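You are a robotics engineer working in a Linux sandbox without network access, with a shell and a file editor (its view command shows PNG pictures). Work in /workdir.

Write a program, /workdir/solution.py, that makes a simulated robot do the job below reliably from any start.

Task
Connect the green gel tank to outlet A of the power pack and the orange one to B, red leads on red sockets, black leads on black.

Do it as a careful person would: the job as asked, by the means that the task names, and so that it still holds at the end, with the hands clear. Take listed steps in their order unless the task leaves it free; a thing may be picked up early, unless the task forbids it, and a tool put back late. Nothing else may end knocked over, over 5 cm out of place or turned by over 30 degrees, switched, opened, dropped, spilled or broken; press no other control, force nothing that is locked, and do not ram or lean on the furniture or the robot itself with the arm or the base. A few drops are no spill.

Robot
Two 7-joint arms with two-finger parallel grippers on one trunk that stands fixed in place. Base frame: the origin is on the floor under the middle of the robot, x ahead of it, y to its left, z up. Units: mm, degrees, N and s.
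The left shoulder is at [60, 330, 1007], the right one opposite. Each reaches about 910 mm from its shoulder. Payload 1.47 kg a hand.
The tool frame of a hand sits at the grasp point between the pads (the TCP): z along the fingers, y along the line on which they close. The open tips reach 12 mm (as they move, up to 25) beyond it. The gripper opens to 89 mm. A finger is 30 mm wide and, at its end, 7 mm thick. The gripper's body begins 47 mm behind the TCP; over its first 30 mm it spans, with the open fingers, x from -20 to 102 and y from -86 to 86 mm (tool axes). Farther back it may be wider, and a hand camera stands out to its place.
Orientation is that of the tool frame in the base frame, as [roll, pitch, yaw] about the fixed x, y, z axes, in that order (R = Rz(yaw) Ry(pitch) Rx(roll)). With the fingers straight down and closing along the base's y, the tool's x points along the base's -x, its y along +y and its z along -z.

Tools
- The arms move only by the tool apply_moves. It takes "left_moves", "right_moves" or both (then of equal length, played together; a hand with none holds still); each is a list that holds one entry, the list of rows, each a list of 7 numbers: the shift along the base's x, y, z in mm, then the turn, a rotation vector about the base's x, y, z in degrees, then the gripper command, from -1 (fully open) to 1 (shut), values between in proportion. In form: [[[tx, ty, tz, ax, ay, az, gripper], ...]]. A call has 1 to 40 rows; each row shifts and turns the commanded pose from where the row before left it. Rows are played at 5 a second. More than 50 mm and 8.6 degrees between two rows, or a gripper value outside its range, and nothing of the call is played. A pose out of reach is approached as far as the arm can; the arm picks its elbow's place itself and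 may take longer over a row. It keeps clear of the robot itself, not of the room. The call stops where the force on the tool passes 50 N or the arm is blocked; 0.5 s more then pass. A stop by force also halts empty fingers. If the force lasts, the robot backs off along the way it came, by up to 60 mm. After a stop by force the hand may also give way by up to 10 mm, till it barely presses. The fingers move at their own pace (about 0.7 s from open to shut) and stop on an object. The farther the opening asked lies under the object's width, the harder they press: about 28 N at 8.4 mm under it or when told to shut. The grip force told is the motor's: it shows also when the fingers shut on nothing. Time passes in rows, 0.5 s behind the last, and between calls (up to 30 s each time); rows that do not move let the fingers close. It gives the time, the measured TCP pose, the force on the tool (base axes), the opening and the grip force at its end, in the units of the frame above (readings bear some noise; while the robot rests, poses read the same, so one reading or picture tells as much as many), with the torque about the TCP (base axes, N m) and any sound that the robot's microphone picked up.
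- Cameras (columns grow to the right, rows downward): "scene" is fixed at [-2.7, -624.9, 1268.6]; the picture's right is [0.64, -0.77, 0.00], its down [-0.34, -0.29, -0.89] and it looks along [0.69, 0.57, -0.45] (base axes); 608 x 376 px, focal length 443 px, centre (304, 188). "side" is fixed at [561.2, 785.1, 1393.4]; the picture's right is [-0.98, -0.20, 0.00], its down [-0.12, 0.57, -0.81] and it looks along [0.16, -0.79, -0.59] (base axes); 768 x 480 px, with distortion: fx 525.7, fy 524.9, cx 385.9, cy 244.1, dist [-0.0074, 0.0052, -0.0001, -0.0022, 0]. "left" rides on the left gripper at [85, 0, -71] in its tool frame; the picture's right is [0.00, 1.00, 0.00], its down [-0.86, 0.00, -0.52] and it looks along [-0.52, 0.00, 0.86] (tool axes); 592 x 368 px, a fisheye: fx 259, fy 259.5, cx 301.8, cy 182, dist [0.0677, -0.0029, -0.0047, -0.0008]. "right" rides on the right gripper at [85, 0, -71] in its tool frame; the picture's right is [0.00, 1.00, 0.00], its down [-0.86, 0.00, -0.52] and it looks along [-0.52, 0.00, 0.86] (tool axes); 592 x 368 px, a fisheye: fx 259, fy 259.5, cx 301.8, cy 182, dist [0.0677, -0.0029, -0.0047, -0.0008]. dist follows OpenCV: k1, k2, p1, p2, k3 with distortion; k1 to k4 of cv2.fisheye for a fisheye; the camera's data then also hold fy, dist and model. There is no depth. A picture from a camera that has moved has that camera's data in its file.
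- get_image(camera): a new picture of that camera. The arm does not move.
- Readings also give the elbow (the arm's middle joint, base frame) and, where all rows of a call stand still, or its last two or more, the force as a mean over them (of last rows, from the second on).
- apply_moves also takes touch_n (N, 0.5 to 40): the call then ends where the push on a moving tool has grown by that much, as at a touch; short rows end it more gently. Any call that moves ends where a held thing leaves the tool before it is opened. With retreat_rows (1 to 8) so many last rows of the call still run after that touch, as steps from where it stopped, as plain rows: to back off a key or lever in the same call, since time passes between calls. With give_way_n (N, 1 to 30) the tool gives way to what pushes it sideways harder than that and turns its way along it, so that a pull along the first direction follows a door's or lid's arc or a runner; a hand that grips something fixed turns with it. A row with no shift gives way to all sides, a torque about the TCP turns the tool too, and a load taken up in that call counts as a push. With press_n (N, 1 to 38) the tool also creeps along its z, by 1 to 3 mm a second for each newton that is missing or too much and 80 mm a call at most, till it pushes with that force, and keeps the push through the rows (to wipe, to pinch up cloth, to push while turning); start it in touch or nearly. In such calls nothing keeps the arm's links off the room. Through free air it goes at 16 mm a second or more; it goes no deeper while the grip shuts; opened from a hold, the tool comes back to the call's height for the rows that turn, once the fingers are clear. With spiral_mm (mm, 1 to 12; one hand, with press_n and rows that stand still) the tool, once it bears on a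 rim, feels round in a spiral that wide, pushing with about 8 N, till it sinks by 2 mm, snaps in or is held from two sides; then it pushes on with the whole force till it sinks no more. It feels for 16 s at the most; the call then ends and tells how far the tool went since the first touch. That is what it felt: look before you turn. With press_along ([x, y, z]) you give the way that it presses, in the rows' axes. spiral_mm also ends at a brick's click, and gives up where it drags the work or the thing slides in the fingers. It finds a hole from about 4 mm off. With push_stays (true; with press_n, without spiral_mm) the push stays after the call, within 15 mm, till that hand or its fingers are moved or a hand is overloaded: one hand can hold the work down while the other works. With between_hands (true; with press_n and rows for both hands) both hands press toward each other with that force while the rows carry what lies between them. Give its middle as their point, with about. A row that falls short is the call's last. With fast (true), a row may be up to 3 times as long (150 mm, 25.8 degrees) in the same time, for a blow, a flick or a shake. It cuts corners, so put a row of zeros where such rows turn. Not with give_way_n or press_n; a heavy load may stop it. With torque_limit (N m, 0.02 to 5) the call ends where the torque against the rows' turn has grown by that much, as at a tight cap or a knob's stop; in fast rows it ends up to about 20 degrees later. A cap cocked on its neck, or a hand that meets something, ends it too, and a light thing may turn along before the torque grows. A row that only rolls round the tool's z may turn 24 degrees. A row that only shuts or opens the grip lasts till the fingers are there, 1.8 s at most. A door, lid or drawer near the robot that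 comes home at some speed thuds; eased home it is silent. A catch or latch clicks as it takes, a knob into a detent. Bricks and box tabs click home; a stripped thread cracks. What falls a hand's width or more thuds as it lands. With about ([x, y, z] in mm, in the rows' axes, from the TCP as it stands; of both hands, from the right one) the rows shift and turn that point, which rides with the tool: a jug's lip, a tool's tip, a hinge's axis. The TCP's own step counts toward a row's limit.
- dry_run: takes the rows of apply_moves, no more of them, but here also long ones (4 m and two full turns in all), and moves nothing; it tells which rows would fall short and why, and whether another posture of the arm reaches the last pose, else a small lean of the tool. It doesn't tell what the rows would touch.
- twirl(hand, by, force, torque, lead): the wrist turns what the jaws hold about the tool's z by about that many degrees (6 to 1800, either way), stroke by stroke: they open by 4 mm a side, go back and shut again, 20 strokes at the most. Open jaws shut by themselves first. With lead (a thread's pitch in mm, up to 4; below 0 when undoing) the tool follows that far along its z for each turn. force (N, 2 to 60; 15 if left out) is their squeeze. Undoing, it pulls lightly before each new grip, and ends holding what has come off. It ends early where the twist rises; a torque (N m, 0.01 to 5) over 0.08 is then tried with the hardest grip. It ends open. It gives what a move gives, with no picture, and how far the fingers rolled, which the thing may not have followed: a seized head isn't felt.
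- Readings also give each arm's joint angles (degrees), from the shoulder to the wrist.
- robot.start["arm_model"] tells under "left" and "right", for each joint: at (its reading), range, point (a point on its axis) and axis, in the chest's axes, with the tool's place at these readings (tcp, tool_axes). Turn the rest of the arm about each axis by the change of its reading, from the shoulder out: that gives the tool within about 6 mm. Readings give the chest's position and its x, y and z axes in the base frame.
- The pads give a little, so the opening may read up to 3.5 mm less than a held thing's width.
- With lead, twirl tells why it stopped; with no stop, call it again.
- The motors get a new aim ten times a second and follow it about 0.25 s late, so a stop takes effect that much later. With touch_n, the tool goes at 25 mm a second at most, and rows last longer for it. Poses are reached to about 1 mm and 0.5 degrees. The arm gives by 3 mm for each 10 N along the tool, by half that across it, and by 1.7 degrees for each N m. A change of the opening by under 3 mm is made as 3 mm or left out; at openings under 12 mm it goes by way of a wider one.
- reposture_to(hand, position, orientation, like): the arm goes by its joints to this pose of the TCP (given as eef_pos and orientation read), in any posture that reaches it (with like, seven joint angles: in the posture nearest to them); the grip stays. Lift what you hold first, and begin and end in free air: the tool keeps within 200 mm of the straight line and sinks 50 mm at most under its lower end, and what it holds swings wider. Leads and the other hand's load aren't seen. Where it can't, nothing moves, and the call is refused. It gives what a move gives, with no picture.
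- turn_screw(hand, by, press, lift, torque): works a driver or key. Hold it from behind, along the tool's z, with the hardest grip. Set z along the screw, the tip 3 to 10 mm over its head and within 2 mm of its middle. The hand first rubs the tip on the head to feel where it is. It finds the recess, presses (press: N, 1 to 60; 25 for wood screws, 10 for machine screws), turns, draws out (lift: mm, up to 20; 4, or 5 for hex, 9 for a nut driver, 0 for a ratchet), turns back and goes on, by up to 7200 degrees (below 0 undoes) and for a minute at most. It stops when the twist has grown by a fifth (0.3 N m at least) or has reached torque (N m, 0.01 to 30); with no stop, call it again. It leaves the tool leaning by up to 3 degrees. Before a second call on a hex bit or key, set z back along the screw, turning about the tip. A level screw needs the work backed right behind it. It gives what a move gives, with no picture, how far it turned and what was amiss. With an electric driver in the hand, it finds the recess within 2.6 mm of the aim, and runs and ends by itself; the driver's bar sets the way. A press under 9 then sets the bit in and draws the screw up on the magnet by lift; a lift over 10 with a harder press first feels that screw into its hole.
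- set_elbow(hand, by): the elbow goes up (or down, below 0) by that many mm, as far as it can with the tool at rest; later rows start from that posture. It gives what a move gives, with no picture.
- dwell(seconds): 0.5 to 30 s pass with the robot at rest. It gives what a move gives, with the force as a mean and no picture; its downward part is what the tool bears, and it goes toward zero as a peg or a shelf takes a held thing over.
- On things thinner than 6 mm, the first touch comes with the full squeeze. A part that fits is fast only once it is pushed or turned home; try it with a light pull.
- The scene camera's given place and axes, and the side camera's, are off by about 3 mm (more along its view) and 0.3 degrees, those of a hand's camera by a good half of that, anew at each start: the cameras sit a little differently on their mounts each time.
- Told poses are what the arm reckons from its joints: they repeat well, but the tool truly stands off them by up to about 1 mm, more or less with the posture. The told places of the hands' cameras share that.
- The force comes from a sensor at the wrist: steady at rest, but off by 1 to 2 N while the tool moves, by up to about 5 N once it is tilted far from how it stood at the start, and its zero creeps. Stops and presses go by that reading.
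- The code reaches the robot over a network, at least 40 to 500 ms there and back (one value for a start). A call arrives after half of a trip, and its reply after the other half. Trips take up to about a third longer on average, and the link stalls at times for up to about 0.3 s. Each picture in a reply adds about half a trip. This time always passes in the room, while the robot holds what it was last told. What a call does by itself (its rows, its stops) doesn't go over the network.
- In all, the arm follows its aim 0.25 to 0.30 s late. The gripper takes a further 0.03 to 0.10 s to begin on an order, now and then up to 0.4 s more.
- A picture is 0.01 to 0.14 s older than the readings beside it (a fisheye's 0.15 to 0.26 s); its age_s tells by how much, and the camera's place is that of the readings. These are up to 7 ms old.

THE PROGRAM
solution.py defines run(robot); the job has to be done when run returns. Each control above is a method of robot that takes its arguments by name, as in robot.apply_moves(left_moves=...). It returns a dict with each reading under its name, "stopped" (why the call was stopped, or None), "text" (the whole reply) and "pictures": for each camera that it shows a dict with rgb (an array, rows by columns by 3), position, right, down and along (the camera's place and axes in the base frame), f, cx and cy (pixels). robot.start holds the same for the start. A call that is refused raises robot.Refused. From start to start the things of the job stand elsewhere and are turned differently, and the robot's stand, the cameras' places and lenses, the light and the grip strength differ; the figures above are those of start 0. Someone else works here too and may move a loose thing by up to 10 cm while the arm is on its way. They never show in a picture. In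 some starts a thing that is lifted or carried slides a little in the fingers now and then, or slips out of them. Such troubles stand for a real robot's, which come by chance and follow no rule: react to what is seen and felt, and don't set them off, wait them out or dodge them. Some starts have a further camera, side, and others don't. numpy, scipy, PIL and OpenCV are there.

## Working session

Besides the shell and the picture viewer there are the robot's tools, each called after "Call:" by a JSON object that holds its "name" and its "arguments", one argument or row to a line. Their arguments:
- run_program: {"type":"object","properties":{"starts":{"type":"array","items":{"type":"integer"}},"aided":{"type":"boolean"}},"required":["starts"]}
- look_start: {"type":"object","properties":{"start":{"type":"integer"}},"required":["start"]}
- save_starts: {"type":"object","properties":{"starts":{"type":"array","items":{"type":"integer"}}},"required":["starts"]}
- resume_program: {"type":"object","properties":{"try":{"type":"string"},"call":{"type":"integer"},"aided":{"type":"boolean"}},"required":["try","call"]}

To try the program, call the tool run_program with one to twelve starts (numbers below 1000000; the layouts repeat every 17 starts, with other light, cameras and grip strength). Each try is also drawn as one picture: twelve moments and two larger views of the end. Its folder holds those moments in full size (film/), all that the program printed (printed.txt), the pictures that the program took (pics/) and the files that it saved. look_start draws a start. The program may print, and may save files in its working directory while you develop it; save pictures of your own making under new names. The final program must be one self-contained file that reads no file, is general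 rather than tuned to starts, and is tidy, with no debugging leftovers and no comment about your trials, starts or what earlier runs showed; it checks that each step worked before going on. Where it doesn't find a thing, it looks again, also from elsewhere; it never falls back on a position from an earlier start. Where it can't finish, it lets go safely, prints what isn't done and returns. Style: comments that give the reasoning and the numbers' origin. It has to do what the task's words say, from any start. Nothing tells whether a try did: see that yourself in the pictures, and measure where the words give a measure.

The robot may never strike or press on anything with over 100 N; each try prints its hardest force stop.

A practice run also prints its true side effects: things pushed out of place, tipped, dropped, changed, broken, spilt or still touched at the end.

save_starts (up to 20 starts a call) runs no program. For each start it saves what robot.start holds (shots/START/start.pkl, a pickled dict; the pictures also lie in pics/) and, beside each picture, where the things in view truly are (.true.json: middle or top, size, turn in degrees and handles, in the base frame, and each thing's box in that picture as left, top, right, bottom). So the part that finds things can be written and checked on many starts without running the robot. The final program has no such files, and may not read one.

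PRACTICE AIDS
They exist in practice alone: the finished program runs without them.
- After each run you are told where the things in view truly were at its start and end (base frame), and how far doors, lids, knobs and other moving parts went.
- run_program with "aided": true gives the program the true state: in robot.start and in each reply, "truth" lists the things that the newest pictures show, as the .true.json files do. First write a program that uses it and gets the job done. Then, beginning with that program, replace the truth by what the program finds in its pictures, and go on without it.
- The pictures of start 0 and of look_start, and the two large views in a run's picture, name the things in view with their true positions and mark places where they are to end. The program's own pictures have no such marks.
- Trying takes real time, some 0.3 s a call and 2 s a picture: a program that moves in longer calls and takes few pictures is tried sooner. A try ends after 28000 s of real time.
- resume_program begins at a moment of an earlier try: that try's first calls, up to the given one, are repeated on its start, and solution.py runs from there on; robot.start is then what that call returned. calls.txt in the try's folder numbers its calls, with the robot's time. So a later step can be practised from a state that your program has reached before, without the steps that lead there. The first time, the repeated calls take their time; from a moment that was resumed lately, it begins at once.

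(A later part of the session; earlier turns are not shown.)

```bash
cd /workdir && cat src/30_hand.py src/40_job.py
```

```text
# ---------------------------------------------------------------------------------------- moving

def tool_axes(angles):
    """The tool's axes for (heading, pitch, roll).

    At zero the fingers point down and tool x, the camera's side, lies along the heading.  Pitch
    raises tool x; roll turns about it and swings the fingers to the left."""
    heading, pitch, roll = angles
    return Rotation.from_euler('ZYX', [heading, -pitch, roll], degrees=True).as_matrix() * [1, -1, -1]


def turn_between(a, b):
    return Rotation.from_matrix(b @ a.T).as_rotvec(degrees=True)


class Hand:
    """One arm.  Its heading counts whole turns, as the wrist cannot go round and round."""

    # N m per radian, fitted to how the tool gave under known loads.
    JOINT_STIFFNESS = np.array([1400, 1200, 750, 750, 1000, 550, 1e9])

    def __init__(self, robot, name):
        self.robot, self.name, self.side = robot, name, 1 if name == 'left' else -1
        self.reading = robot.start
        self.model = robot.start['arm_model'][name]
        self.chest = np.array(robot.start['chest position'], float)
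        picture = robot.start['pictures'][name]
        self.mount = (self.axes.T @ (picture['position'] - self.tcp),
                      self.axes.T @ np.column_stack([picture[k] for k in ('right', 'down', 'along')]))
        self.camera_shift = np.zeros(3)
        self.opening = JAWS
        self.angles = np.zeros(3)
        self.tip = None                 # of the held plug's pin, in the tool frame
        self.snapped = False

    def read(self, what):
        return np.array(self.reading[f'{self.name}_{what}'], float)

    @property
    def tcp(self):
        return self.read('eef_pos')

    @property
    def axes(self):
        return Rotation.from_euler('xyz', self.read('orientation'), degrees=True).as_matrix()

    @property
    def wrench(self):
        return np.r_[self.read('wrist_force'), self.read('torque')]

    def bearing(self, point):
        """Heading from the shoulder to a point; the last joint turns 175 deg either way of it."""
        x, y, _ = point - self.chest - self.model['point'][0]
        return np.degrees(np.arctan2(y, x))

    def look(self):
        picture = self.robot.get_image(camera=self.name)['pictures'][self.name]
        return View(picture, self.mount, self.camera_shift, float(self.read('gripper_width')))

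    def play(self, steps, **options):
        """Plays (shift, turn) steps and tells whether something stopped them."""
        rows = [[*map(float, step), 1 - 2 * self.opening / 89] for step in steps]
        for first in range(0, len(rows), 40):
            try:
                self.reading = self.robot.apply_moves(
                    **{f'{self.name}_moves': [rows[first:first + 40]]}, **options)
            except self.robot.Refused as refusal:
                raise Trouble(f'a move was refused ({refusal})') from None
            self.snapped |= 'snap' in str(self.reading.get('heard'))
            if self.reading['stopped']:
                return True
        return False

    def grip(self, opening):
        self.opening = opening
        self.play([np.zeros(6)])

    def travel(self, way, step, **options):
        """Follows (position, angles) waypoints, None for unchanged; tells whether it was stopped."""
        at, axes, angles = self.tcp, self.axes, self.angles
        steps, passed = [], [angles]
        for goal, goal_angles in way:
            goal = at if goal is None else np.array(goal, float)
            goal_angles = angles if goal_angles is None else np.array(goal_angles, float)
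            count = int(max(norm(goal - at) / step, np.abs(goal_angles - angles).sum() / 8)) + 1
            for between in np.linspace(angles, goal_angles, count + 1)[1:]:
                turn = turn_between(axes, tool_axes(between))
                parts = int(norm(turn) / 8.5) + 1
                steps += [np.r_[(goal - at) / count, turn] / parts] * parts
                axes = tool_axes(between)
                passed.append(between)
            at, angles = goal, goal_angles
        # Two rows at rest let the arm catch up, since a picture is older than its reply.
        stopped = self.play(steps + [np.zeros(6)] * 2 * (not options), **options)
        astray = norm(turn_between(self.axes, axes)) > 6 or norm(self.tcp - at) > 15
        self.angles = angles if not stopped and not astray else \
            min(passed, key=lambda a: norm(turn_between(self.axes, tool_axes(a))))
        if astray and not stopped:
            raise Trouble('a pose is out of reach')
        return stopped

    def go(self, *way, step=40):
        """A move through free air."""
        if self.travel(way, step):
            raise Trouble(f'the {self.name} arm was stopped: {self.reading["stopped"]}')

    def settle(self, at, angles=None, step=10):
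        """A move through free air that ends within 0.4 mm."""
        for _ in range(3):
            self.go((at, angles), step=step)
            if norm(self.tcp - at) < 0.4:
                break

    def feel(self, at, newtons=3, step=5):
        """A slow move that ends at a touch; tells whether there was one."""
        return self.travel([(at, None)], step, touch_n=newtons)

    def unwind(self, at, angles):
        """Goes by the joints into the plain posture: elbow on top and forearm not rolled.

        Left to itself the elbow drifts, and from there the wrist may fold the wrong way."""
        bearing = self.bearing(at)
        like = [-self.side * bearing, 5, 0, 110, 0, 55, self.side * (angles[0] - bearing)]
        orientation = Rotation.from_matrix(tool_axes(angles)).as_euler('xyz', degrees=True)
        try:
            self.reading = self.robot.reposture_to(hand=self.name, position=[*map(float, at)],
                                                   orientation=[*map(float, orientation)],
                                                   like=[*map(float, like)])
        except self.robot.Refused:
            return False
        if norm(turn_between(self.axes, tool_axes(angles))) > 6:
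            return False
        self.angles = np.array(angles, float)
        return True

    def compliance(self):
        """How far the tool gives (mm, deg) under a wrench (N, N m) in the present posture."""
        turn, shift, points, directions = np.eye(3), self.chest, [], []
        for point, axis, zero, angle in zip(*(np.array(self.model[k]) for k in ('point', 'axis', 'at')),
                                            self.read('joint angles')):
            points.append(turn @ point + shift)
            directions.append(turn @ axis)
            joint = Rotation.from_rotvec(axis * (angle - zero), degrees=True).as_matrix()
            turn, shift = turn @ joint, shift + turn @ (point - joint @ point)
        jacobian = np.hstack([np.cross(directions, self.tcp - points) / 1000, directions]).T
        give = jacobian / self.JOINT_STIFFNESS @ jacobian.T * np.repeat([1000, 57.3], 3)[:, None]
        # The tool's own give: 0.29 mm/N along the fingers, 0.19 across, 1.66 deg per N m.
        give[:3, :3] += 0.19 * np.eye(3) + 0.10 * np.outer(self.axes[:, 2], self.axes[:, 2])
        give[3:, 3:] += 1.66 * np.eye(3)
        return give

    def bear(self, push, point, rest, advance=np.zeros(3)):
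        """Makes a point of the tool push with just this force, square and with no side load.

        The arm gives about 1 mm/N, and not along the load: a plain push would bind a pin in its
        socket.  So the command leads by the give to come.  `rest` is the wrench in free air."""
        lever, square = self.axes @ point, tool_axes(self.angles)
        wanted = -np.r_[push, np.cross(lever / 1000, push)]
        step = self.compliance() @ (self.wrench - rest - wanted)
        step += np.r_[advance + lever - square @ point, turn_between(self.axes, square)]
        count = max(3, int(norm(step[:3]) / 4))
        return self.play([step / count] * count)

    def unload(self, point, rest):
        for _ in range(2):
            self.bear(np.zeros(3), point, rest)

    def holds_plug(self):
        # The barrel is 12 mm thick; the pads give up to 3.5, and a cable beside it adds up to 3.
        return self.opening == 0 and 8.5 < self.read('gripper_width') < 15.5


# --------------------------------------------------------------------------------------- the job

Socket = namedtuple('Socket', 'tank colour on_pack')


def box_distance(points, pose, half, top):
    """How far points lie outside a box that stands on the table; below zero inside."""
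    along, across = toward(pose.heading), toward(pose.heading + 90)
    out = np.column_stack([np.abs((points - pose.at) @ along) - half[0],
                           np.abs((points - pose.at) @ across) - half[1], points[:, 2] - top])
    return np.linalg.norm(np.maximum(out, 0), axis=1) + np.minimum(out.max(axis=1), 0)


def gripper_points():
    """Points on the outside of the gripper, its jaws ready for a plug, in the tool frame."""
    points = [np.linspace(finger[k], finger[k + 4], 6)
              for finger in finger_points(JAWS) for k in range(len(finger) - 4)]
    points.append([(104, y, -69) for y in (-25, 25)] + [(-54, y, -84) for y in (-30, 30)])
    return np.vstack(points)            # the last are the camera and the box on the other side


class Job:
    GRIPPER = gripper_points()
    TANK_ROLL = 55          # the fingers point this far inward at a post, clear of the arm's line
    HOVER = 25              # from nearer than this the pin hides the socket's ring

    def __init__(self, robot):
        self.hands = [Hand(robot, 'left'), Hand(robot, 'right')]
        self.table = None
        self.table_touched = False
        self.pack = None
        self.tanks = {}
        self.tank_of = {}
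        self.seated = set()

    # ------------------------------------------------------------------------ where things are

    def level(self, point, height):
        return np.array([point[0], point[1], self.table + height])

    def mouth(self, socket):
        """The middle of a socket's mouth, and the way into it."""
        if socket.on_pack:
            inward, left = toward(self.pack.heading), toward(self.pack.heading + 90)
            at = self.pack.at - PACK_HALF[0] * inward + SOCKET_LEFT[socket[:2]] * left
            return self.level(at, SOCKET_HEIGHT), inward
        tank = self.tanks[socket.tank]
        return self.level(tank.at + POST_ALONG[socket.colour] * toward(tank.heading), POST_TOP), -UP

    def clearance(self, points):
        """The least distance from these points to the pack, the tanks and the seated plugs."""
        boxes = [(self.pack, PACK_HALF, PACK_TOP)]
        for name, tank in self.tanks.items():
            boxes.append((tank, TANK_HALF, LID_TOP))
            for colour in POST_ALONG:
                post = Socket(name, colour, False)
                boxes.append((Pose(self.mouth(post)[0], tank.heading), (13, 13),
                              POST_TOP + 45 * (post in self.seated)))
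        for socket in self.seated:
            if socket.on_pack:
                at, inward = self.mouth(socket)
                boxes.append((Pose(at - 21 * inward, self.pack.heading), (21, 6), SOCKET_HEIGHT + 6))
        return min(box_distance(points, pose, half, self.table + top).min()
                   for pose, half, top in boxes)

    def room(self, at, angles):
        return self.clearance(at + self.GRIPPER @ tool_axes(angles).T)

    def track_tank(self, view, name):
        """Follows a tank, which may have been moved by up to 10 cm; tells whether it was seen."""
        known = self.tanks[name]
        score, tank = find_tank(view, name, self.level(known.at, LID_TOP), (230, 180))
        if score > 0.4:
            self.tanks[name] = Pose(tank.at, known.heading + wrap(2 * (tank.heading - known.heading)) / 2)
        return score > 0.4

    def track_pack(self, view):
        score, pack = find_pack(view, self.level(self.pack.at, PACK_TOP), (190, 200))
        if score > 0.17:
            self.pack = pack
        return score > 0.17

    # ------------------------------------------------------------------------------ first look

    def home_pose(self, hand):
        """Beside the pack and over the leads: from there a camera sees all of its side."""
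        if self.pack is None:
            return hand.chest + [540, 320 * hand.side, 30], (0, 20, 0)
        return self.level(self.pack.at + [-120, 320 * hand.side, 0], 280), (0, 20, 0)

    def go_home(self, hand):
        at, angles = self.home_pose(hand)
        if norm(hand.tcp - at) > 5 or norm(hand.angles - angles) > 1:
            hand.go(([*hand.tcp[:2], max(hand.tcp[2], at[2] - 30)], None), (at, angles))
        joints = hand.read('joint angles')
        if max(abs(joints[2]), abs(joints[4])) > 30 or abs(joints[6]) > 60:
            hand.unwind(at, angles)

    def get_ready(self):
        """Sets the hands beside the work, checks their cameras and finds the bench's things."""
        for hand in self.hands:
            wound = hand.bearing(hand.tcp) + hand.side * hand.read('joint angles')[6]
            hand.angles[0] = wrap(np.degrees(np.arctan2(*hand.axes[1::-1, 0])), wound)
            hand.go(([hand.tcp[0], self.home_pose(hand)[0][1], hand.tcp[2] + 20], None))
        for shift in ((0, 0, 0), (60, 0, 40), (-60, 80, 40), (0, -80, 40)):
            views = []
            for hand in self.hands:
                at, angles = self.home_pose(hand)
                hand.go((at + shift, angles))
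                views.append(hand.look())
            if self.find_things(views):
                break
        else:
            raise Trouble('the tanks and the pack were not all found')
        for hand in self.hands:
            self.go_home(hand)
            # Pitched by 36 deg the camera sees the fingertips against the light table under them.
            for ahead in (60, 120):
                hand.go((self.home_pose(hand)[0] + ahead * X, (0, 36, 0)))
                score, shift = find_camera_shift(hand.look(), float(hand.read('gripper_width')))
                if score > 0.4 and norm(shift) < 7:
                    hand.camera_shift = shift
                    break
            self.go_home(hand)
        self.find_things([hand.look() for hand in self.hands])

    def find_things(self, views):
        """Finds both tanks, the pack between them and the table's height in a view of each side."""
        def best_tank(view, names, heights):
            return max(((*find_tank(view, name, [*view.tcp[:2] + [80, 0], z], (280, 330)), name)
                        for name in names for z in heights), key=lambda found: found[0])

        # A lid has its true size only in a chart at its true height.
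        lids = [best_tank(view, ('green', 'orange'), view.tcp[2] - np.arange(150, 330, 25))
                for view in views]
        if min(score for score, _, _ in lids) < 0.4 or lids[0][2] == lids[1][2]:
            return False
        # The two views of the pack's top then give the height to a few millimetres.
< truncated lines 311-352 >
...ead:
                hand.go((home + [ahead, outward * hand.side, 0], angles))
            view = hand.look()
            self.track_tank(view, self.tank_of[hand])
            self.track_pack(view)
            for height in (0, LID_TOP, PACK_TOP):
                middle = self.level(view.tcp + 70 * X, height + PLUG_RADIUS)
                plugs = [plug for plug in self.free_plugs(view, colour, middle, (260, 330))
                         if hand.side * (plug.at[1] - self.pack.at[1]) > -PACK_HALF[1]
                         and (not height or self.clearance(plug.at[None] - 8 * UP) < 0)]
                if plugs:
                    # The inner plug goes first: the other is then left well clear of the tank.
                    def cost(plug):
                        _, (_, _, roll), room = self.grasp_pose(hand, plug)
                        return (hand.side * plug.at[1] + 600 * plug.crowd + 30 * (5 - room)
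                                + 10 * max(abs(roll) - 10, 0) + 1000 * max(0.7 - plug.score, 0))
                    return min(plugs, key=cost)
        raise Trouble(f'no free {colour} plug was found')

    def close_look(self, hand, plug):
        """The plug as seen from two places close above it, which also tells its height."""
        for _ in range(3):
            sights = []
            for aside, above in ((60 * hand.side, 150), (0, 110)):
                angles = (wrap(plug.heading, hand.bearing(plug.at)), 0, 0)
                at = plug.at - 25 * toward(plug.heading) + [0, aside, above]
                while self.room(at, angles) < 20:
                    at[2] += 10
                hand.go((at, angles))
                view = hand.look()
                seen = self.free_plugs(view, plug.colour, plug.at, (130, 130))
                if not seen:
                    raise Trouble('the plug is not where it was seen')
                plug = min(seen, key=lambda other: norm(other.at - plug.at))
                sights.append((view.eye, plug.at))
            point, miss = nearest_point(*sights)
            if miss < 3 and abs(point[2] - plug.at[2]) < 9:
                return plug
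            if miss < 3 and point[2] > self.table:
                plug = plug._replace(at=point)
        raise Trouble('two views of the plug do not agree')

    def pick_up(self, hand, colour):
        plug = self.close_look(hand, self.spot_plug(hand, colour))
        at, angles, room = self.grasp_pose(hand, plug)
        if room < 0:
            raise Trouble('there is no room for the fingers at the plug')
        down = tool_axes(angles)[:, 2]
        hand.go((at - 85 * down, angles))
        blocked = hand.feel(at - 14 * down)
        if not blocked:
            hand.settle(at - 14 * down)
            blocked = not hand.feel(at + 9 * down, step=2)
        # What the fingertips touch is the table, or a cable that lies 4 mm thick on it.
        early = (at - hand.tcp) @ down
        if blocked or early > 7:
            raise Trouble('the fingers did not come down beside the plug')
        on_table = plug.at[2] < self.table + 15 and not angles[2]
        if on_table and (early < 0 or not self.table_touched and plug.crowd < 0.02):
            self.table, self.table_touched, early = self.table - early, True, 0
        hand.play([np.r_[-down, 0, 0, 0]])
        depth = (plug.at - at) @ down + (early if early > 2 else 0) + 1.5
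        hand.grip(0)
        if not hand.holds_plug():
            raise Trouble('the fingers shut on no plug')
        hand.tip = np.array([-6.5 - TIP_TO_MIDDLE, 0, depth])
        hand.go((hand.tcp - 40 * down, None), step=10)
        self.check_hold(hand, hand.look())
        hand.go((self.level(hand.tcp, max(hand.tcp[2] - self.table, 130)), None), step=20)

    def check_hold(self, hand, view):
        """Makes sure that the plug is still between the fingers, and notes where its tip is."""
        score, tip = find_tip(view, hand.tip)
        if not hand.holds_plug() or score < 0.1:
            raise Trouble('the plug is not seen in the fingers')
        hand.tip = tip

    def put_down(self, hand):
        """Lays the held plug on the table beside the tank, where it can be taken again."""
        tank = self.tanks[self.tank_of[hand]]
        at = self.level(tank.at + [-40, hand.side * 160, 0], FINGERTIP)
        hand.go((self.level(hand.tcp, 170), None), step=20)
        if abs(hand.angles[0]) > 90 and hand.side * (tank.at[1] - hand.tcp[1]) > 0:
            hand.go(*self.round_the_front(hand)[::-1], step=25)
        hand.go((at + 130 * UP, (0, 0, 0)), step=25)
        hand.feel(at - 5 * UP)
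        hand.grip(JAWS)
        hand.tip = None
        hand.go((hand.tcp + 60 * UP, None), step=15)

    # -------------------------------------------------------------------------------- carrying

    def round_the_front(self, hand):
        """Waypoints that take a lead round the tank's near end, so its slack falls in front."""
        tank = self.tanks[self.tank_of[hand]]
        front = tank.at[0] - TANK_HALF[0] - 100
        return [(self.level((front + 20, tank.at[1] + 100 * hand.side), 150), (-40 * hand.side, 0, 0)),
                (self.level((front, tank.at[1] - 50 * hand.side), 150), (-120 * hand.side, 0, 0))]

    def plugging_pose(self, hand, socket, gap):
        """TCP and angles that put the pin's tip `gap` in front of a socket."""
        mouth, inward = self.mouth(socket)
        if socket.on_pack:
            angles = (self.pack.heading - 180 * hand.side, 0, 0)
        else:
            angles = (0, 90, -self.TANK_ROLL * hand.side)
        return mouth - gap * inward - tool_axes(angles) @ hand.tip, angles

    def carry(self, hand, socket):
        """Brings the plug to a place above its socket from which nothing is in the way."""
        at, angles = self.plugging_pose(hand, socket, 45 if socket.on_pack else 70)
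        if socket.on_pack:
            way = self.round_the_front(hand) + [(self.level(at, 170), angles)]
        else:
            # Rolling first keeps the tool off the forearm's line, where the wrist would flip.
            beside = self.level(at + 110 * hand.side * Y, 180)
            way = [((hand.tcp + beside) / 2, (0, 20, angles[2])), (beside, (0, 80, angles[2])),
                   (at, angles)]
        hand.go(*way, step=25)

    def approach(self, hand, socket):
        """Comes to hover before the socket; gives the view from there and the hole in it."""
        for attempt in range(4):
            if socket.on_pack:
                self.watch_pack(self.other(hand), attempt)
            elif attempt:
                at, angles = self.plugging_pose(hand, socket, 60 + 20 * attempt)
                hand.go((at - (40 + 30 * attempt) * tool_axes(angles)[:, 2], angles), step=20)
                self.track_tank(hand.look(), socket.tank)
            at, angles = self.plugging_pose(hand, socket, self.HOVER)
            hand.go(([*at[:2], hand.tcp[2]], angles), step=20)
            if not hand.feel(at, newtons=5):
                for _ in range(3):
                    hand.settle(at)
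                    view = hand.look()
                    self.check_hold(hand, view)
                    mouth, inward = self.mouth(socket)
                    score, hole, colour = find_hole(view, mouth, inward)
                    if score < 0.1 or colour != socket.colour:
                        break
                    at = hole - self.HOVER * inward - tool_axes(angles) @ hand.tip
                    if norm(at - hand.tcp) < 5:
                        return view, hole
            hand.go((self.level(hand.tcp, 170), None), step=15)
        raise Trouble('the socket was not found')

    # ------------------------------------------------------------------------- holding the pack

    def other(self, hand):
        return self.hands[hand is self.hands[0]]

    def watch_pack(self, hand, attempt):
        self.go_home(hand)
        at, angles = self.home_pose(hand)
        for nearer in (0, 70, 130)[min(attempt, 1):]:
            if nearer:
                hand.go((at + [nearer / 2, -nearer * hand.side, 0], angles))
            if self.track_pack(hand.look()):
                break

    def hold_pack(self, hand):
        """Presses the pack down with 30 N: by itself it slides at 14 N, and a plug takes up to 35.

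        The hand leans back toward its own side to leave room for the other.  Gives the wrench in
        free air, which is needed to let go."""
        angles = (-70 * hand.side, 35, 0)
        spot = self.level(self.pack.at + 25 * toward(self.pack.heading), PACK_TOP)
        at = spot - tool_axes(angles) @ self.HEEL
        hand.opening = 5
        hand.go((at + 110 * UP, angles), (at + 45 * UP, None))
        rest = hand.wrench
        if not hand.feel(at - 8 * UP, step=3) or hand.tcp[2] > at[2] + 14:
            raise Trouble('the top of the pack was not felt')
        for push in (15, 30):
            hand.bear(-push * UP, self.HEEL, rest)
        return rest

    HEEL = np.array([-14, 0, FINGERTIP])        # the fingertips' lower edge when they lean

    def release_pack(self, hand, rest):
        if rest is not None:
            hand.unload(self.HEEL, rest)
        hand.go((hand.tcp + 50 * UP, None), step=15)
        hand.opening = JAWS
        self.go_home(hand)

    # ------------------------------------------------------------------------------ plugging in

    def enter(self, hand, socket, view, hole, search):
        """Brings the pin 5 mm into its socket; gives the hole and the wrench in free air."""
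        inward, square = self.mouth(socket)[1], tool_axes(hand.angles)

        def before(point, gap):
            return point - gap * inward - square @ hand.tip

        # A touch 6 mm beside the hole tells how far the face is, which one picture cannot.
        beside = hole + 6 * square[:, 1]
        hand.go((before(beside, 9), None), step=8)
        if not hand.feel(before(beside, -9), newtons=2.5, step=1.5):
            raise Trouble('the pin met no face beside the socket')
        hole = view.onto(hole, hand.tcp + hand.axes @ hand.tip, inward)
        hand.go((hand.tcp - 4 * inward, None), step=4)
        hand.settle(before(hole, 3), step=4)
        rest = hand.wrench
        hand.feel(before(hole, -5), newtons=4, step=1.5)
        for push in (5, 8):
            if self.depth(hand, hole, inward) < 3.5:
                hand.bear(push * inward, hand.tip, rest, inward)
        if self.depth(hand, hole, inward) < 3.5:
            hand.unload(hand.tip, rest)
            raise Trouble('the pin missed the socket')
        return hole, rest

    @staticmethod
    def depth(hand, hole, inward):
        return (hand.tcp + hand.axes @ hand.tip - hole) @ inward

    def push_home(self, hand, hole, inward, rest):
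        """Pushes no harder than it takes, 4 N more at each stall, till the plug snaps in."""
        hand.snapped = False
        push, advance, depth = 3, 2.5, self.depth(hand, hole, inward)
        while not hand.snapped and push < 45 and depth < PIN + 4:
            stopped = hand.bear(push * inward, hand.tip, rest, advance * inward)
            before, depth = depth, self.depth(hand, hole, inward)
            if stopped:
                break
            if depth > before + 0.7 and (rest - hand.wrench)[:3] @ inward < push + 2:
                advance = 2.5
            else:
                push, advance = push + 4, 0.5
        hand.unload(hand.tip, rest)
        return hand.snapped

    def plug_in(self, hand, socket):
        helper, holding, inward = self.other(hand), None, self.mouth(socket)[1]
        view, hole = self.approach(hand, socket)
        try:
            if socket.on_pack:
                holding = self.hold_pack(helper)
            for attempt in range(3):
                try:
                    hole, rest = self.enter(hand, socket, view, hole, attempt)
                    if self.push_home(hand, hole, inward, rest):
                        self.seated.add(socket)
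                        hand.grip(JAWS)
                        hand.tip = None
                        return
                    raise Trouble('the plug did not snap in')
                except Trouble:
                    hand.settle(hole - self.HOVER * inward - tool_axes(hand.angles) @ hand.tip, step=4)
                    view = hand.look()
                    self.check_hold(hand, view)
                    score, hole, _ = find_hole(view, hole, inward)
                    if attempt == 2 or score < 0.1:
                        raise
        finally:
            if socket.on_pack:
                self.release_pack(helper, holding)

    def withdraw(self, hand, socket):
        """Draws the open fingers straight back off the plug, then out from under its cable."""
        back = -hand.axes[:, 2]
        hand.go((hand.tcp + 45 * back - 4 * self.mouth(socket)[1], None), step=12)
        if socket.on_pack:
            hand.go((self.level(hand.tcp, 260), None), step=25)
        else:
            away = self.level(hand.tcp + 80 * back, 170)
            hand.go((away, None), (away + 60 * UP, (0, 20, hand.angles[2])), step=25)
        self.go_home(hand)

    def connect(self, hand, socket):
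        """Fills one socket, starting again from the table whenever a step fails."""
        for _ in range(5):
            try:
                self.pick_up(hand, socket.colour)
                self.carry(hand, socket)
                self.plug_in(hand, socket)
                self.withdraw(hand, socket)
                return
            except Trouble as trouble:
                print(f'{describe(socket)}: {trouble}')
                self.recover(hand)
            if socket in self.seated:
                return

    def recover(self, hand):
        try:
            if hand.holds_plug():
                self.put_down(hand)
            hand.grip(JAWS)
            hand.go((hand.tcp - 50 * hand.axes[:, 2], None), step=15)
            self.go_home(hand)
        except Trouble as trouble:
            print(f'While clearing the {hand.name} hand: {trouble}')

    def run(self):
        self.get_ready()
        missing = []
        for hand in self.hands:
            for colour in ('red', 'black'):
                for on_pack in (False, True):
                    socket = Socket(self.tank_of[hand], colour, on_pack)
                    if not on_pack or socket._replace(on_pack=False) in self.seated:
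                        self.connect(hand, socket)
                    if socket not in self.seated:
                        missing.append(describe(socket))
        return missing


def describe(socket):
    place = f'outlet {"AB"[socket.tank == "orange"]}' if socket.on_pack else f'the {socket.tank} tank'
    return f'{socket.colour} socket of {place}'


def run(robot):
    try:
        missing = Job(robot).run()
    except Trouble as trouble:
        print(f'Not done: {trouble}.')
    else:
        print('Not done: ' + '; '.join(missing) + '.' if missing else 'All eight plugs are in.')
```

```bash
cd /workdir && sed -n 132,190p src/40_job.py; cat w/dev.py; cat mk.sh; cat w/lg.py; cat w/vm.py; cat w/dv.py; ls runs; nproc; free -g
```

```text
        # A lid has its true size only in a chart at its true height.
        lids = [best_tank(view, ('green', 'orange'), view.tcp[2] - np.arange(150, 330, 25))
                for view in views]
        if min(score for score, _, _ in lids) < 0.4 or lids[0][2] == lids[1][2]:
            return False
        # The two views of the pack's top then give the height to a few millimetres.
        top = (lids[0][1].at + lids[1][1].at) / 2 + (PACK_TOP - LID_TOP) * UP
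        for _ in range(2):
            packs = [find_pack(view, top, (220, 200)) for view in views]
            top, miss = nearest_point(*((view.eye, pack.at) for view, (_, pack) in zip(views, packs)))
        if min(score for score, _ in packs) < 0.17 or miss > 12:
            return False
        self.table = top[2] - PACK_TOP
        self.pack = Pose(top, np.mean([pack.heading for _, pack in packs]))
        for hand, view, (_, _, name) in zip(self.hands, views, lids):
            self.tank_of[hand] = name
            self.tanks[name] = best_tank(view, [name], [self.table + LID_TOP])[1]
        return True

    # ---------------------------------------------------------------------------- taking a plug

    def free_plugs(self, view, colour, middle, half):
        """Plugs of a colour, without those that would lie behind something solid."""
        return [plug for plug in find_plugs(view, middle, half) if plug.colour == colour
                and self.clearance(np.linspace(plug.at, view.eye, 60)[1:]) > 0]

    def grasp_pose(self, hand, plug):
        """TCP and angles for a plug, and the room that they leave.

        Beside a tank the hand leans away about the plug's axis; past 20 deg the lower finger
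        would stand on the table with the plug out of the jaws."""
        heading = wrap(plug.heading, hand.bearing(plug.at))
        options = []
        for roll in sorted(range(-20, 21, 2), key=abs):
            lean = np.radians(abs(roll))
            depth = FINGERTIP - (PLUG_RADIUS - (JAWS / 2 + 7) * np.sin(lean)) / np.cos(lean)
            angles = (heading, 0, roll)
            # 6.5 mm behind the plug's middle the 30 mm pads end 4.5 mm short of the pin.
            at = plug.at - tool_axes(angles) @ [-6.5, 0, depth]
            options.append((at, angles, min(self.room(at, angles), 5)))
        return max(options, key=lambda option: option[2])

    def spot_plug(self, hand, colour):
        """Looks over this hand's side, from elsewhere if need be, for the handiest free plug."""
        self.go_home(hand)
        home, angles = self.home_pose(hand)
        for ahead, outward in ((0, 0), (110, 40), (-70, 100), (-40, -170)):
            if ahead:
                hand.go((home + [ahead, outward * hand.side, 0], angles))
            view = hand.look()
            self.track_tank(view, self.tank_of[hand])
            self.track_pack(view)
            for height in (0, LID_TOP, PACK_TOP):
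                middle = self.level(view.tcp + 70 * X, height + PLUG_RADIUS)
                plugs = [plug for plug in self.free_plugs(view, colour, middle, (260, 330))
                         if hand.side * (plug.at[1] - self.pack.at[1]) > -PACK_HALF[1]
                         and (not height or self.clearance(plug.at[None] - 8 * UP) < 0)]
                if plugs:


# ======== development logging (never in the final build) ========
import pickle as _pk, time as _time, traceback as _tb
np.set_printoptions(precision=1, suppress=True, linewidth=250)
_log = open('log.txt', 'w', buffering=1)
_S = {'n': 0, 'calls': 0, 'truth': None, 'depth': 0, 'views': []}
def _f(x):
    if isinstance(x, (Hand,)): return x.name
    if isinstance(x, (Job,)): return ''
    if isinstance(x, View): return 'v%d' % x.n
    if isinstance(x, (float, np.floating)): return '%.2f' % x
    if isinstance(x, np.ndarray): return str(x).replace('  ', ' ')
    if isinstance(x, (tuple, list)): return '(' + ' '.join(_f(y) for y in x) + ')'
    return str(x)
def _w(*a): _log.write(' ' * _S['depth'] + ' '.join(_f(x) for x in a) + '\n')
def _wrap(owner, name, enter=False):
    fn = getattr(owner, name) if owner else globals()[name]
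    def g(*a, **k):
        if enter: _w('>', name, *a, 'call', _S['calls']); _S['depth'] += 1
        try:
            r = fn(*a, **k)
        except Exception as e:
            if not getattr(e, 'seen', 0):
                e.seen = 1; _w('!!', name, repr(e), '' if isinstance(e, Trouble) else _tb.format_exc())
            raise
        finally:
            if enter: _S['depth'] -= 1
        if not enter: _w('=', name, *a, '->', r)
        elif r is not None: _w('<', name, r)
        return r
    if owner: setattr(owner, name, g)
    else: globals()[name] = g
for _n in [n for n in list(globals()) if n.startswith('find_')] + ['nearest_point']: _wrap(None, _n)
for _n in 'connect pick_up spot_plug close_look carry approach hold_pack release_pack enter push_home put_down withdraw recover get_ready go_home relocate drag_free shove verify'.split():
    if hasattr(Job, _n): _wrap(Job, _n, True)
_wrap(Hand, 'unwind')
_play, _look = Hand.play, Hand.look
def _p(self, steps, **o):
    r = _play(self, steps, **o); L = self.reading
    _w('m%d' % _S['calls'], self.name[0], 't%.0f' % L['t'], len(steps), self.tcp, 'F', self.wrench[:3], 'w', float(self.read('gripper_width')), 'J', np.round(self.read('joint angles')).astype(int), 'ez%d' % self.read('elbow')[2], (L['stopped'] or '')[24:75], L.get('heard') or '')
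    return r
def _l(self):
    v = _look(self); _S['n'] += 1; v.n = _S['n']
    _S['views'].append(dict(n=v.n, hand=self.name, mount=self.mount, shift=self.camera_shift, width=float(self.read('gripper_width')), truth=_S['truth'], tip=self.tip, call=_S['calls']))
    _pk.dump(_S['views'], open('views.pkl', 'wb'))
    T = _S['truth'] or []
    _w('v%d' % v.n, self.name, *[(t['name'][0], np.array(t['centre']).astype(int), int(t['yaw']), int(t['tilt'])) for t in T if 'plug' in t['name'] and norm(t['centre'] - v.tcp) < 380])
    if self.tip is not None:
        P = [t for t in T if 'plug' in t['name']]
        if P:
            t = min(P, key=lambda t: norm(t['centre'] - v.tcp)); _w('  held truth centre in tool', v.tool.T @ (t['centre'] - v.tcp), 'tilt', t['tilt'])
    return v
Hand.play, Hand.look = _p, _l
class _R:
    def __init__(s, r): s.r = r; s.start = r.start; s.Refused = r.Refused
    def __getattr__(s, n):
        def g(**k):
            r = getattr(s.r, n)(**k); _S['calls'] += 1
            if n == 'get_image': _S['truth'] = r.pop('truth', None)
            else: r.pop('truth', None)
            return r
        return g
_run = run
def run(robot):
    t = _time.time()
    try: _run(_R(robot))
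    except Exception: _w(_tb.format_exc()); print(_tb.format_exc()[-600:])
    _w('real', _time.time() - t)
#!/bin/bash
# mk.sh = dev build with logging; mk.sh final = clean build
cd /workdir
if [ "$1" = final ]; then cat src/*.py > solution.py; else cat src/*.py w/dev.py $1 > solution.py; fi
python3 -c "import ast;ast.parse(open('solution.py').read())" && (python3 -m pyflakes solution.py 2>/dev/null; wc -l solution.py)
import sys,re
# lg.py RUN_START first last : compact log lines between calls
L=open(f'/workdir/runs/{sys.argv[1].replace("_","_start")}/log.txt').read().split('\n');a,b=int(sys.argv[2]),int(sys.argv[3]);c=0
W=int(sys.argv[4]) if len(sys.argv)>4 else 150
for l in L:
    m=re.search(r'^ *m(\d+) |call (\d+)$',l)
    if m: c=int(m.group(1) or m.group(2))
    if a<=c<=b and 'go_home' not in l:
        l=re.sub(r' +',' ',l.strip()).replace('[ ','[').replace(' ]',']').replace('hand): the force on the tool changed by as much as','TOUCH').replace('hand): ','')
        print(l[:W])
import sys,pickle,glob,cv2,numpy as np
sys.path.insert(0,'/workdir/w')
from mont import mont
# vm.py cols scale RUN_START:n,n,...
ims=[]
for a in sys.argv[3:]:
    r,ns=a.split(':');d='/workdir/runs/'+r.replace('_','_start');F=[f for f in sorted(glob.glob(d+'/pics/*.png'),key=lambda f:int(f.split('/')[-1].split('_')[0])) if not f.split('/')[-1].startswith('000')]
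    for n in ns.split(','):
        im=cv2.imread(F[int(n)-1]);cv2.putText(im,f'{r} v{n}',(5,15),0,0.5,(0,255,255),1);ims.append(im)
mont(ims,'/workdir/w/m.png',int(sys.argv[1]),float(sys.argv[2]),1.2)
import sys,pickle,glob,numpy as np,cv2,time
exec(open('/workdir/src/10_head.py').read()+open('/workdir/src/20_see.py').read())
def mount_of(s,h):
    p=s['pictures'][h];R=Rotation.from_euler('xyz',s[h+'_orientation'],degrees=True).as_matrix()
    return R.T@(p['position']-np.array(s[h+'_eef_pos'])),R.T@np.column_stack([p[k] for k in('right','down','along')])
def view(f,w):
    r=pickle.load(open(f,'rb'));h=list(r['pictures'])[0];st=int(f.split('_start')[1].split('/')[0])%17
    return View(r['pictures'][h],mount_of(pickle.load(open(f'/workdir/shots/{st}/start.pkl','rb')),h),np.zeros(3),w),r['truth']
def show(ch,g=1): return np.clip(np.dstack([ch.blue,ch.green,ch.red])*g,0,255).astype(np.uint8)
import json
def views(run):
    """[(View, meta)] of a dev run such as 009_1"""
    d='/workdir/runs/'+run.replace('_','_start');M=pickle.load(open(d+'/views.pkl','rb'))
    F=[f for f in sorted(glob.glob(d+'/pics/*.png'),key=lambda f:int(f.split('/')[-1].split('_')[0])) if not f.split('/')[-1].startswith('000')]
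    F=F[len(F)-len(M):]
    def get(n):
        m=M[n-1];f=F[n-1];p=json.load(open(f[:-4]+'.json'));p['rgb']=cv2.imread(f)[:,:,::-1]
        return View(p,m['mount'],m['shift'],m['width']),m
    return get,M
002_start0
003_start0
004_start0
005_start0
006_start0
007_start3
008_start1
008_start10
008_start11
008_start12
008_start14
008_start15
008_start16
008_start2
008_start4
008_start6
008_start7
008_start9
009_start1
009_start10
009_start12
009_start2
2
               total        used        free      shared  buff/cache   available
Mem:               3           0           3           0           0           3
Swap:              0           0           0
```

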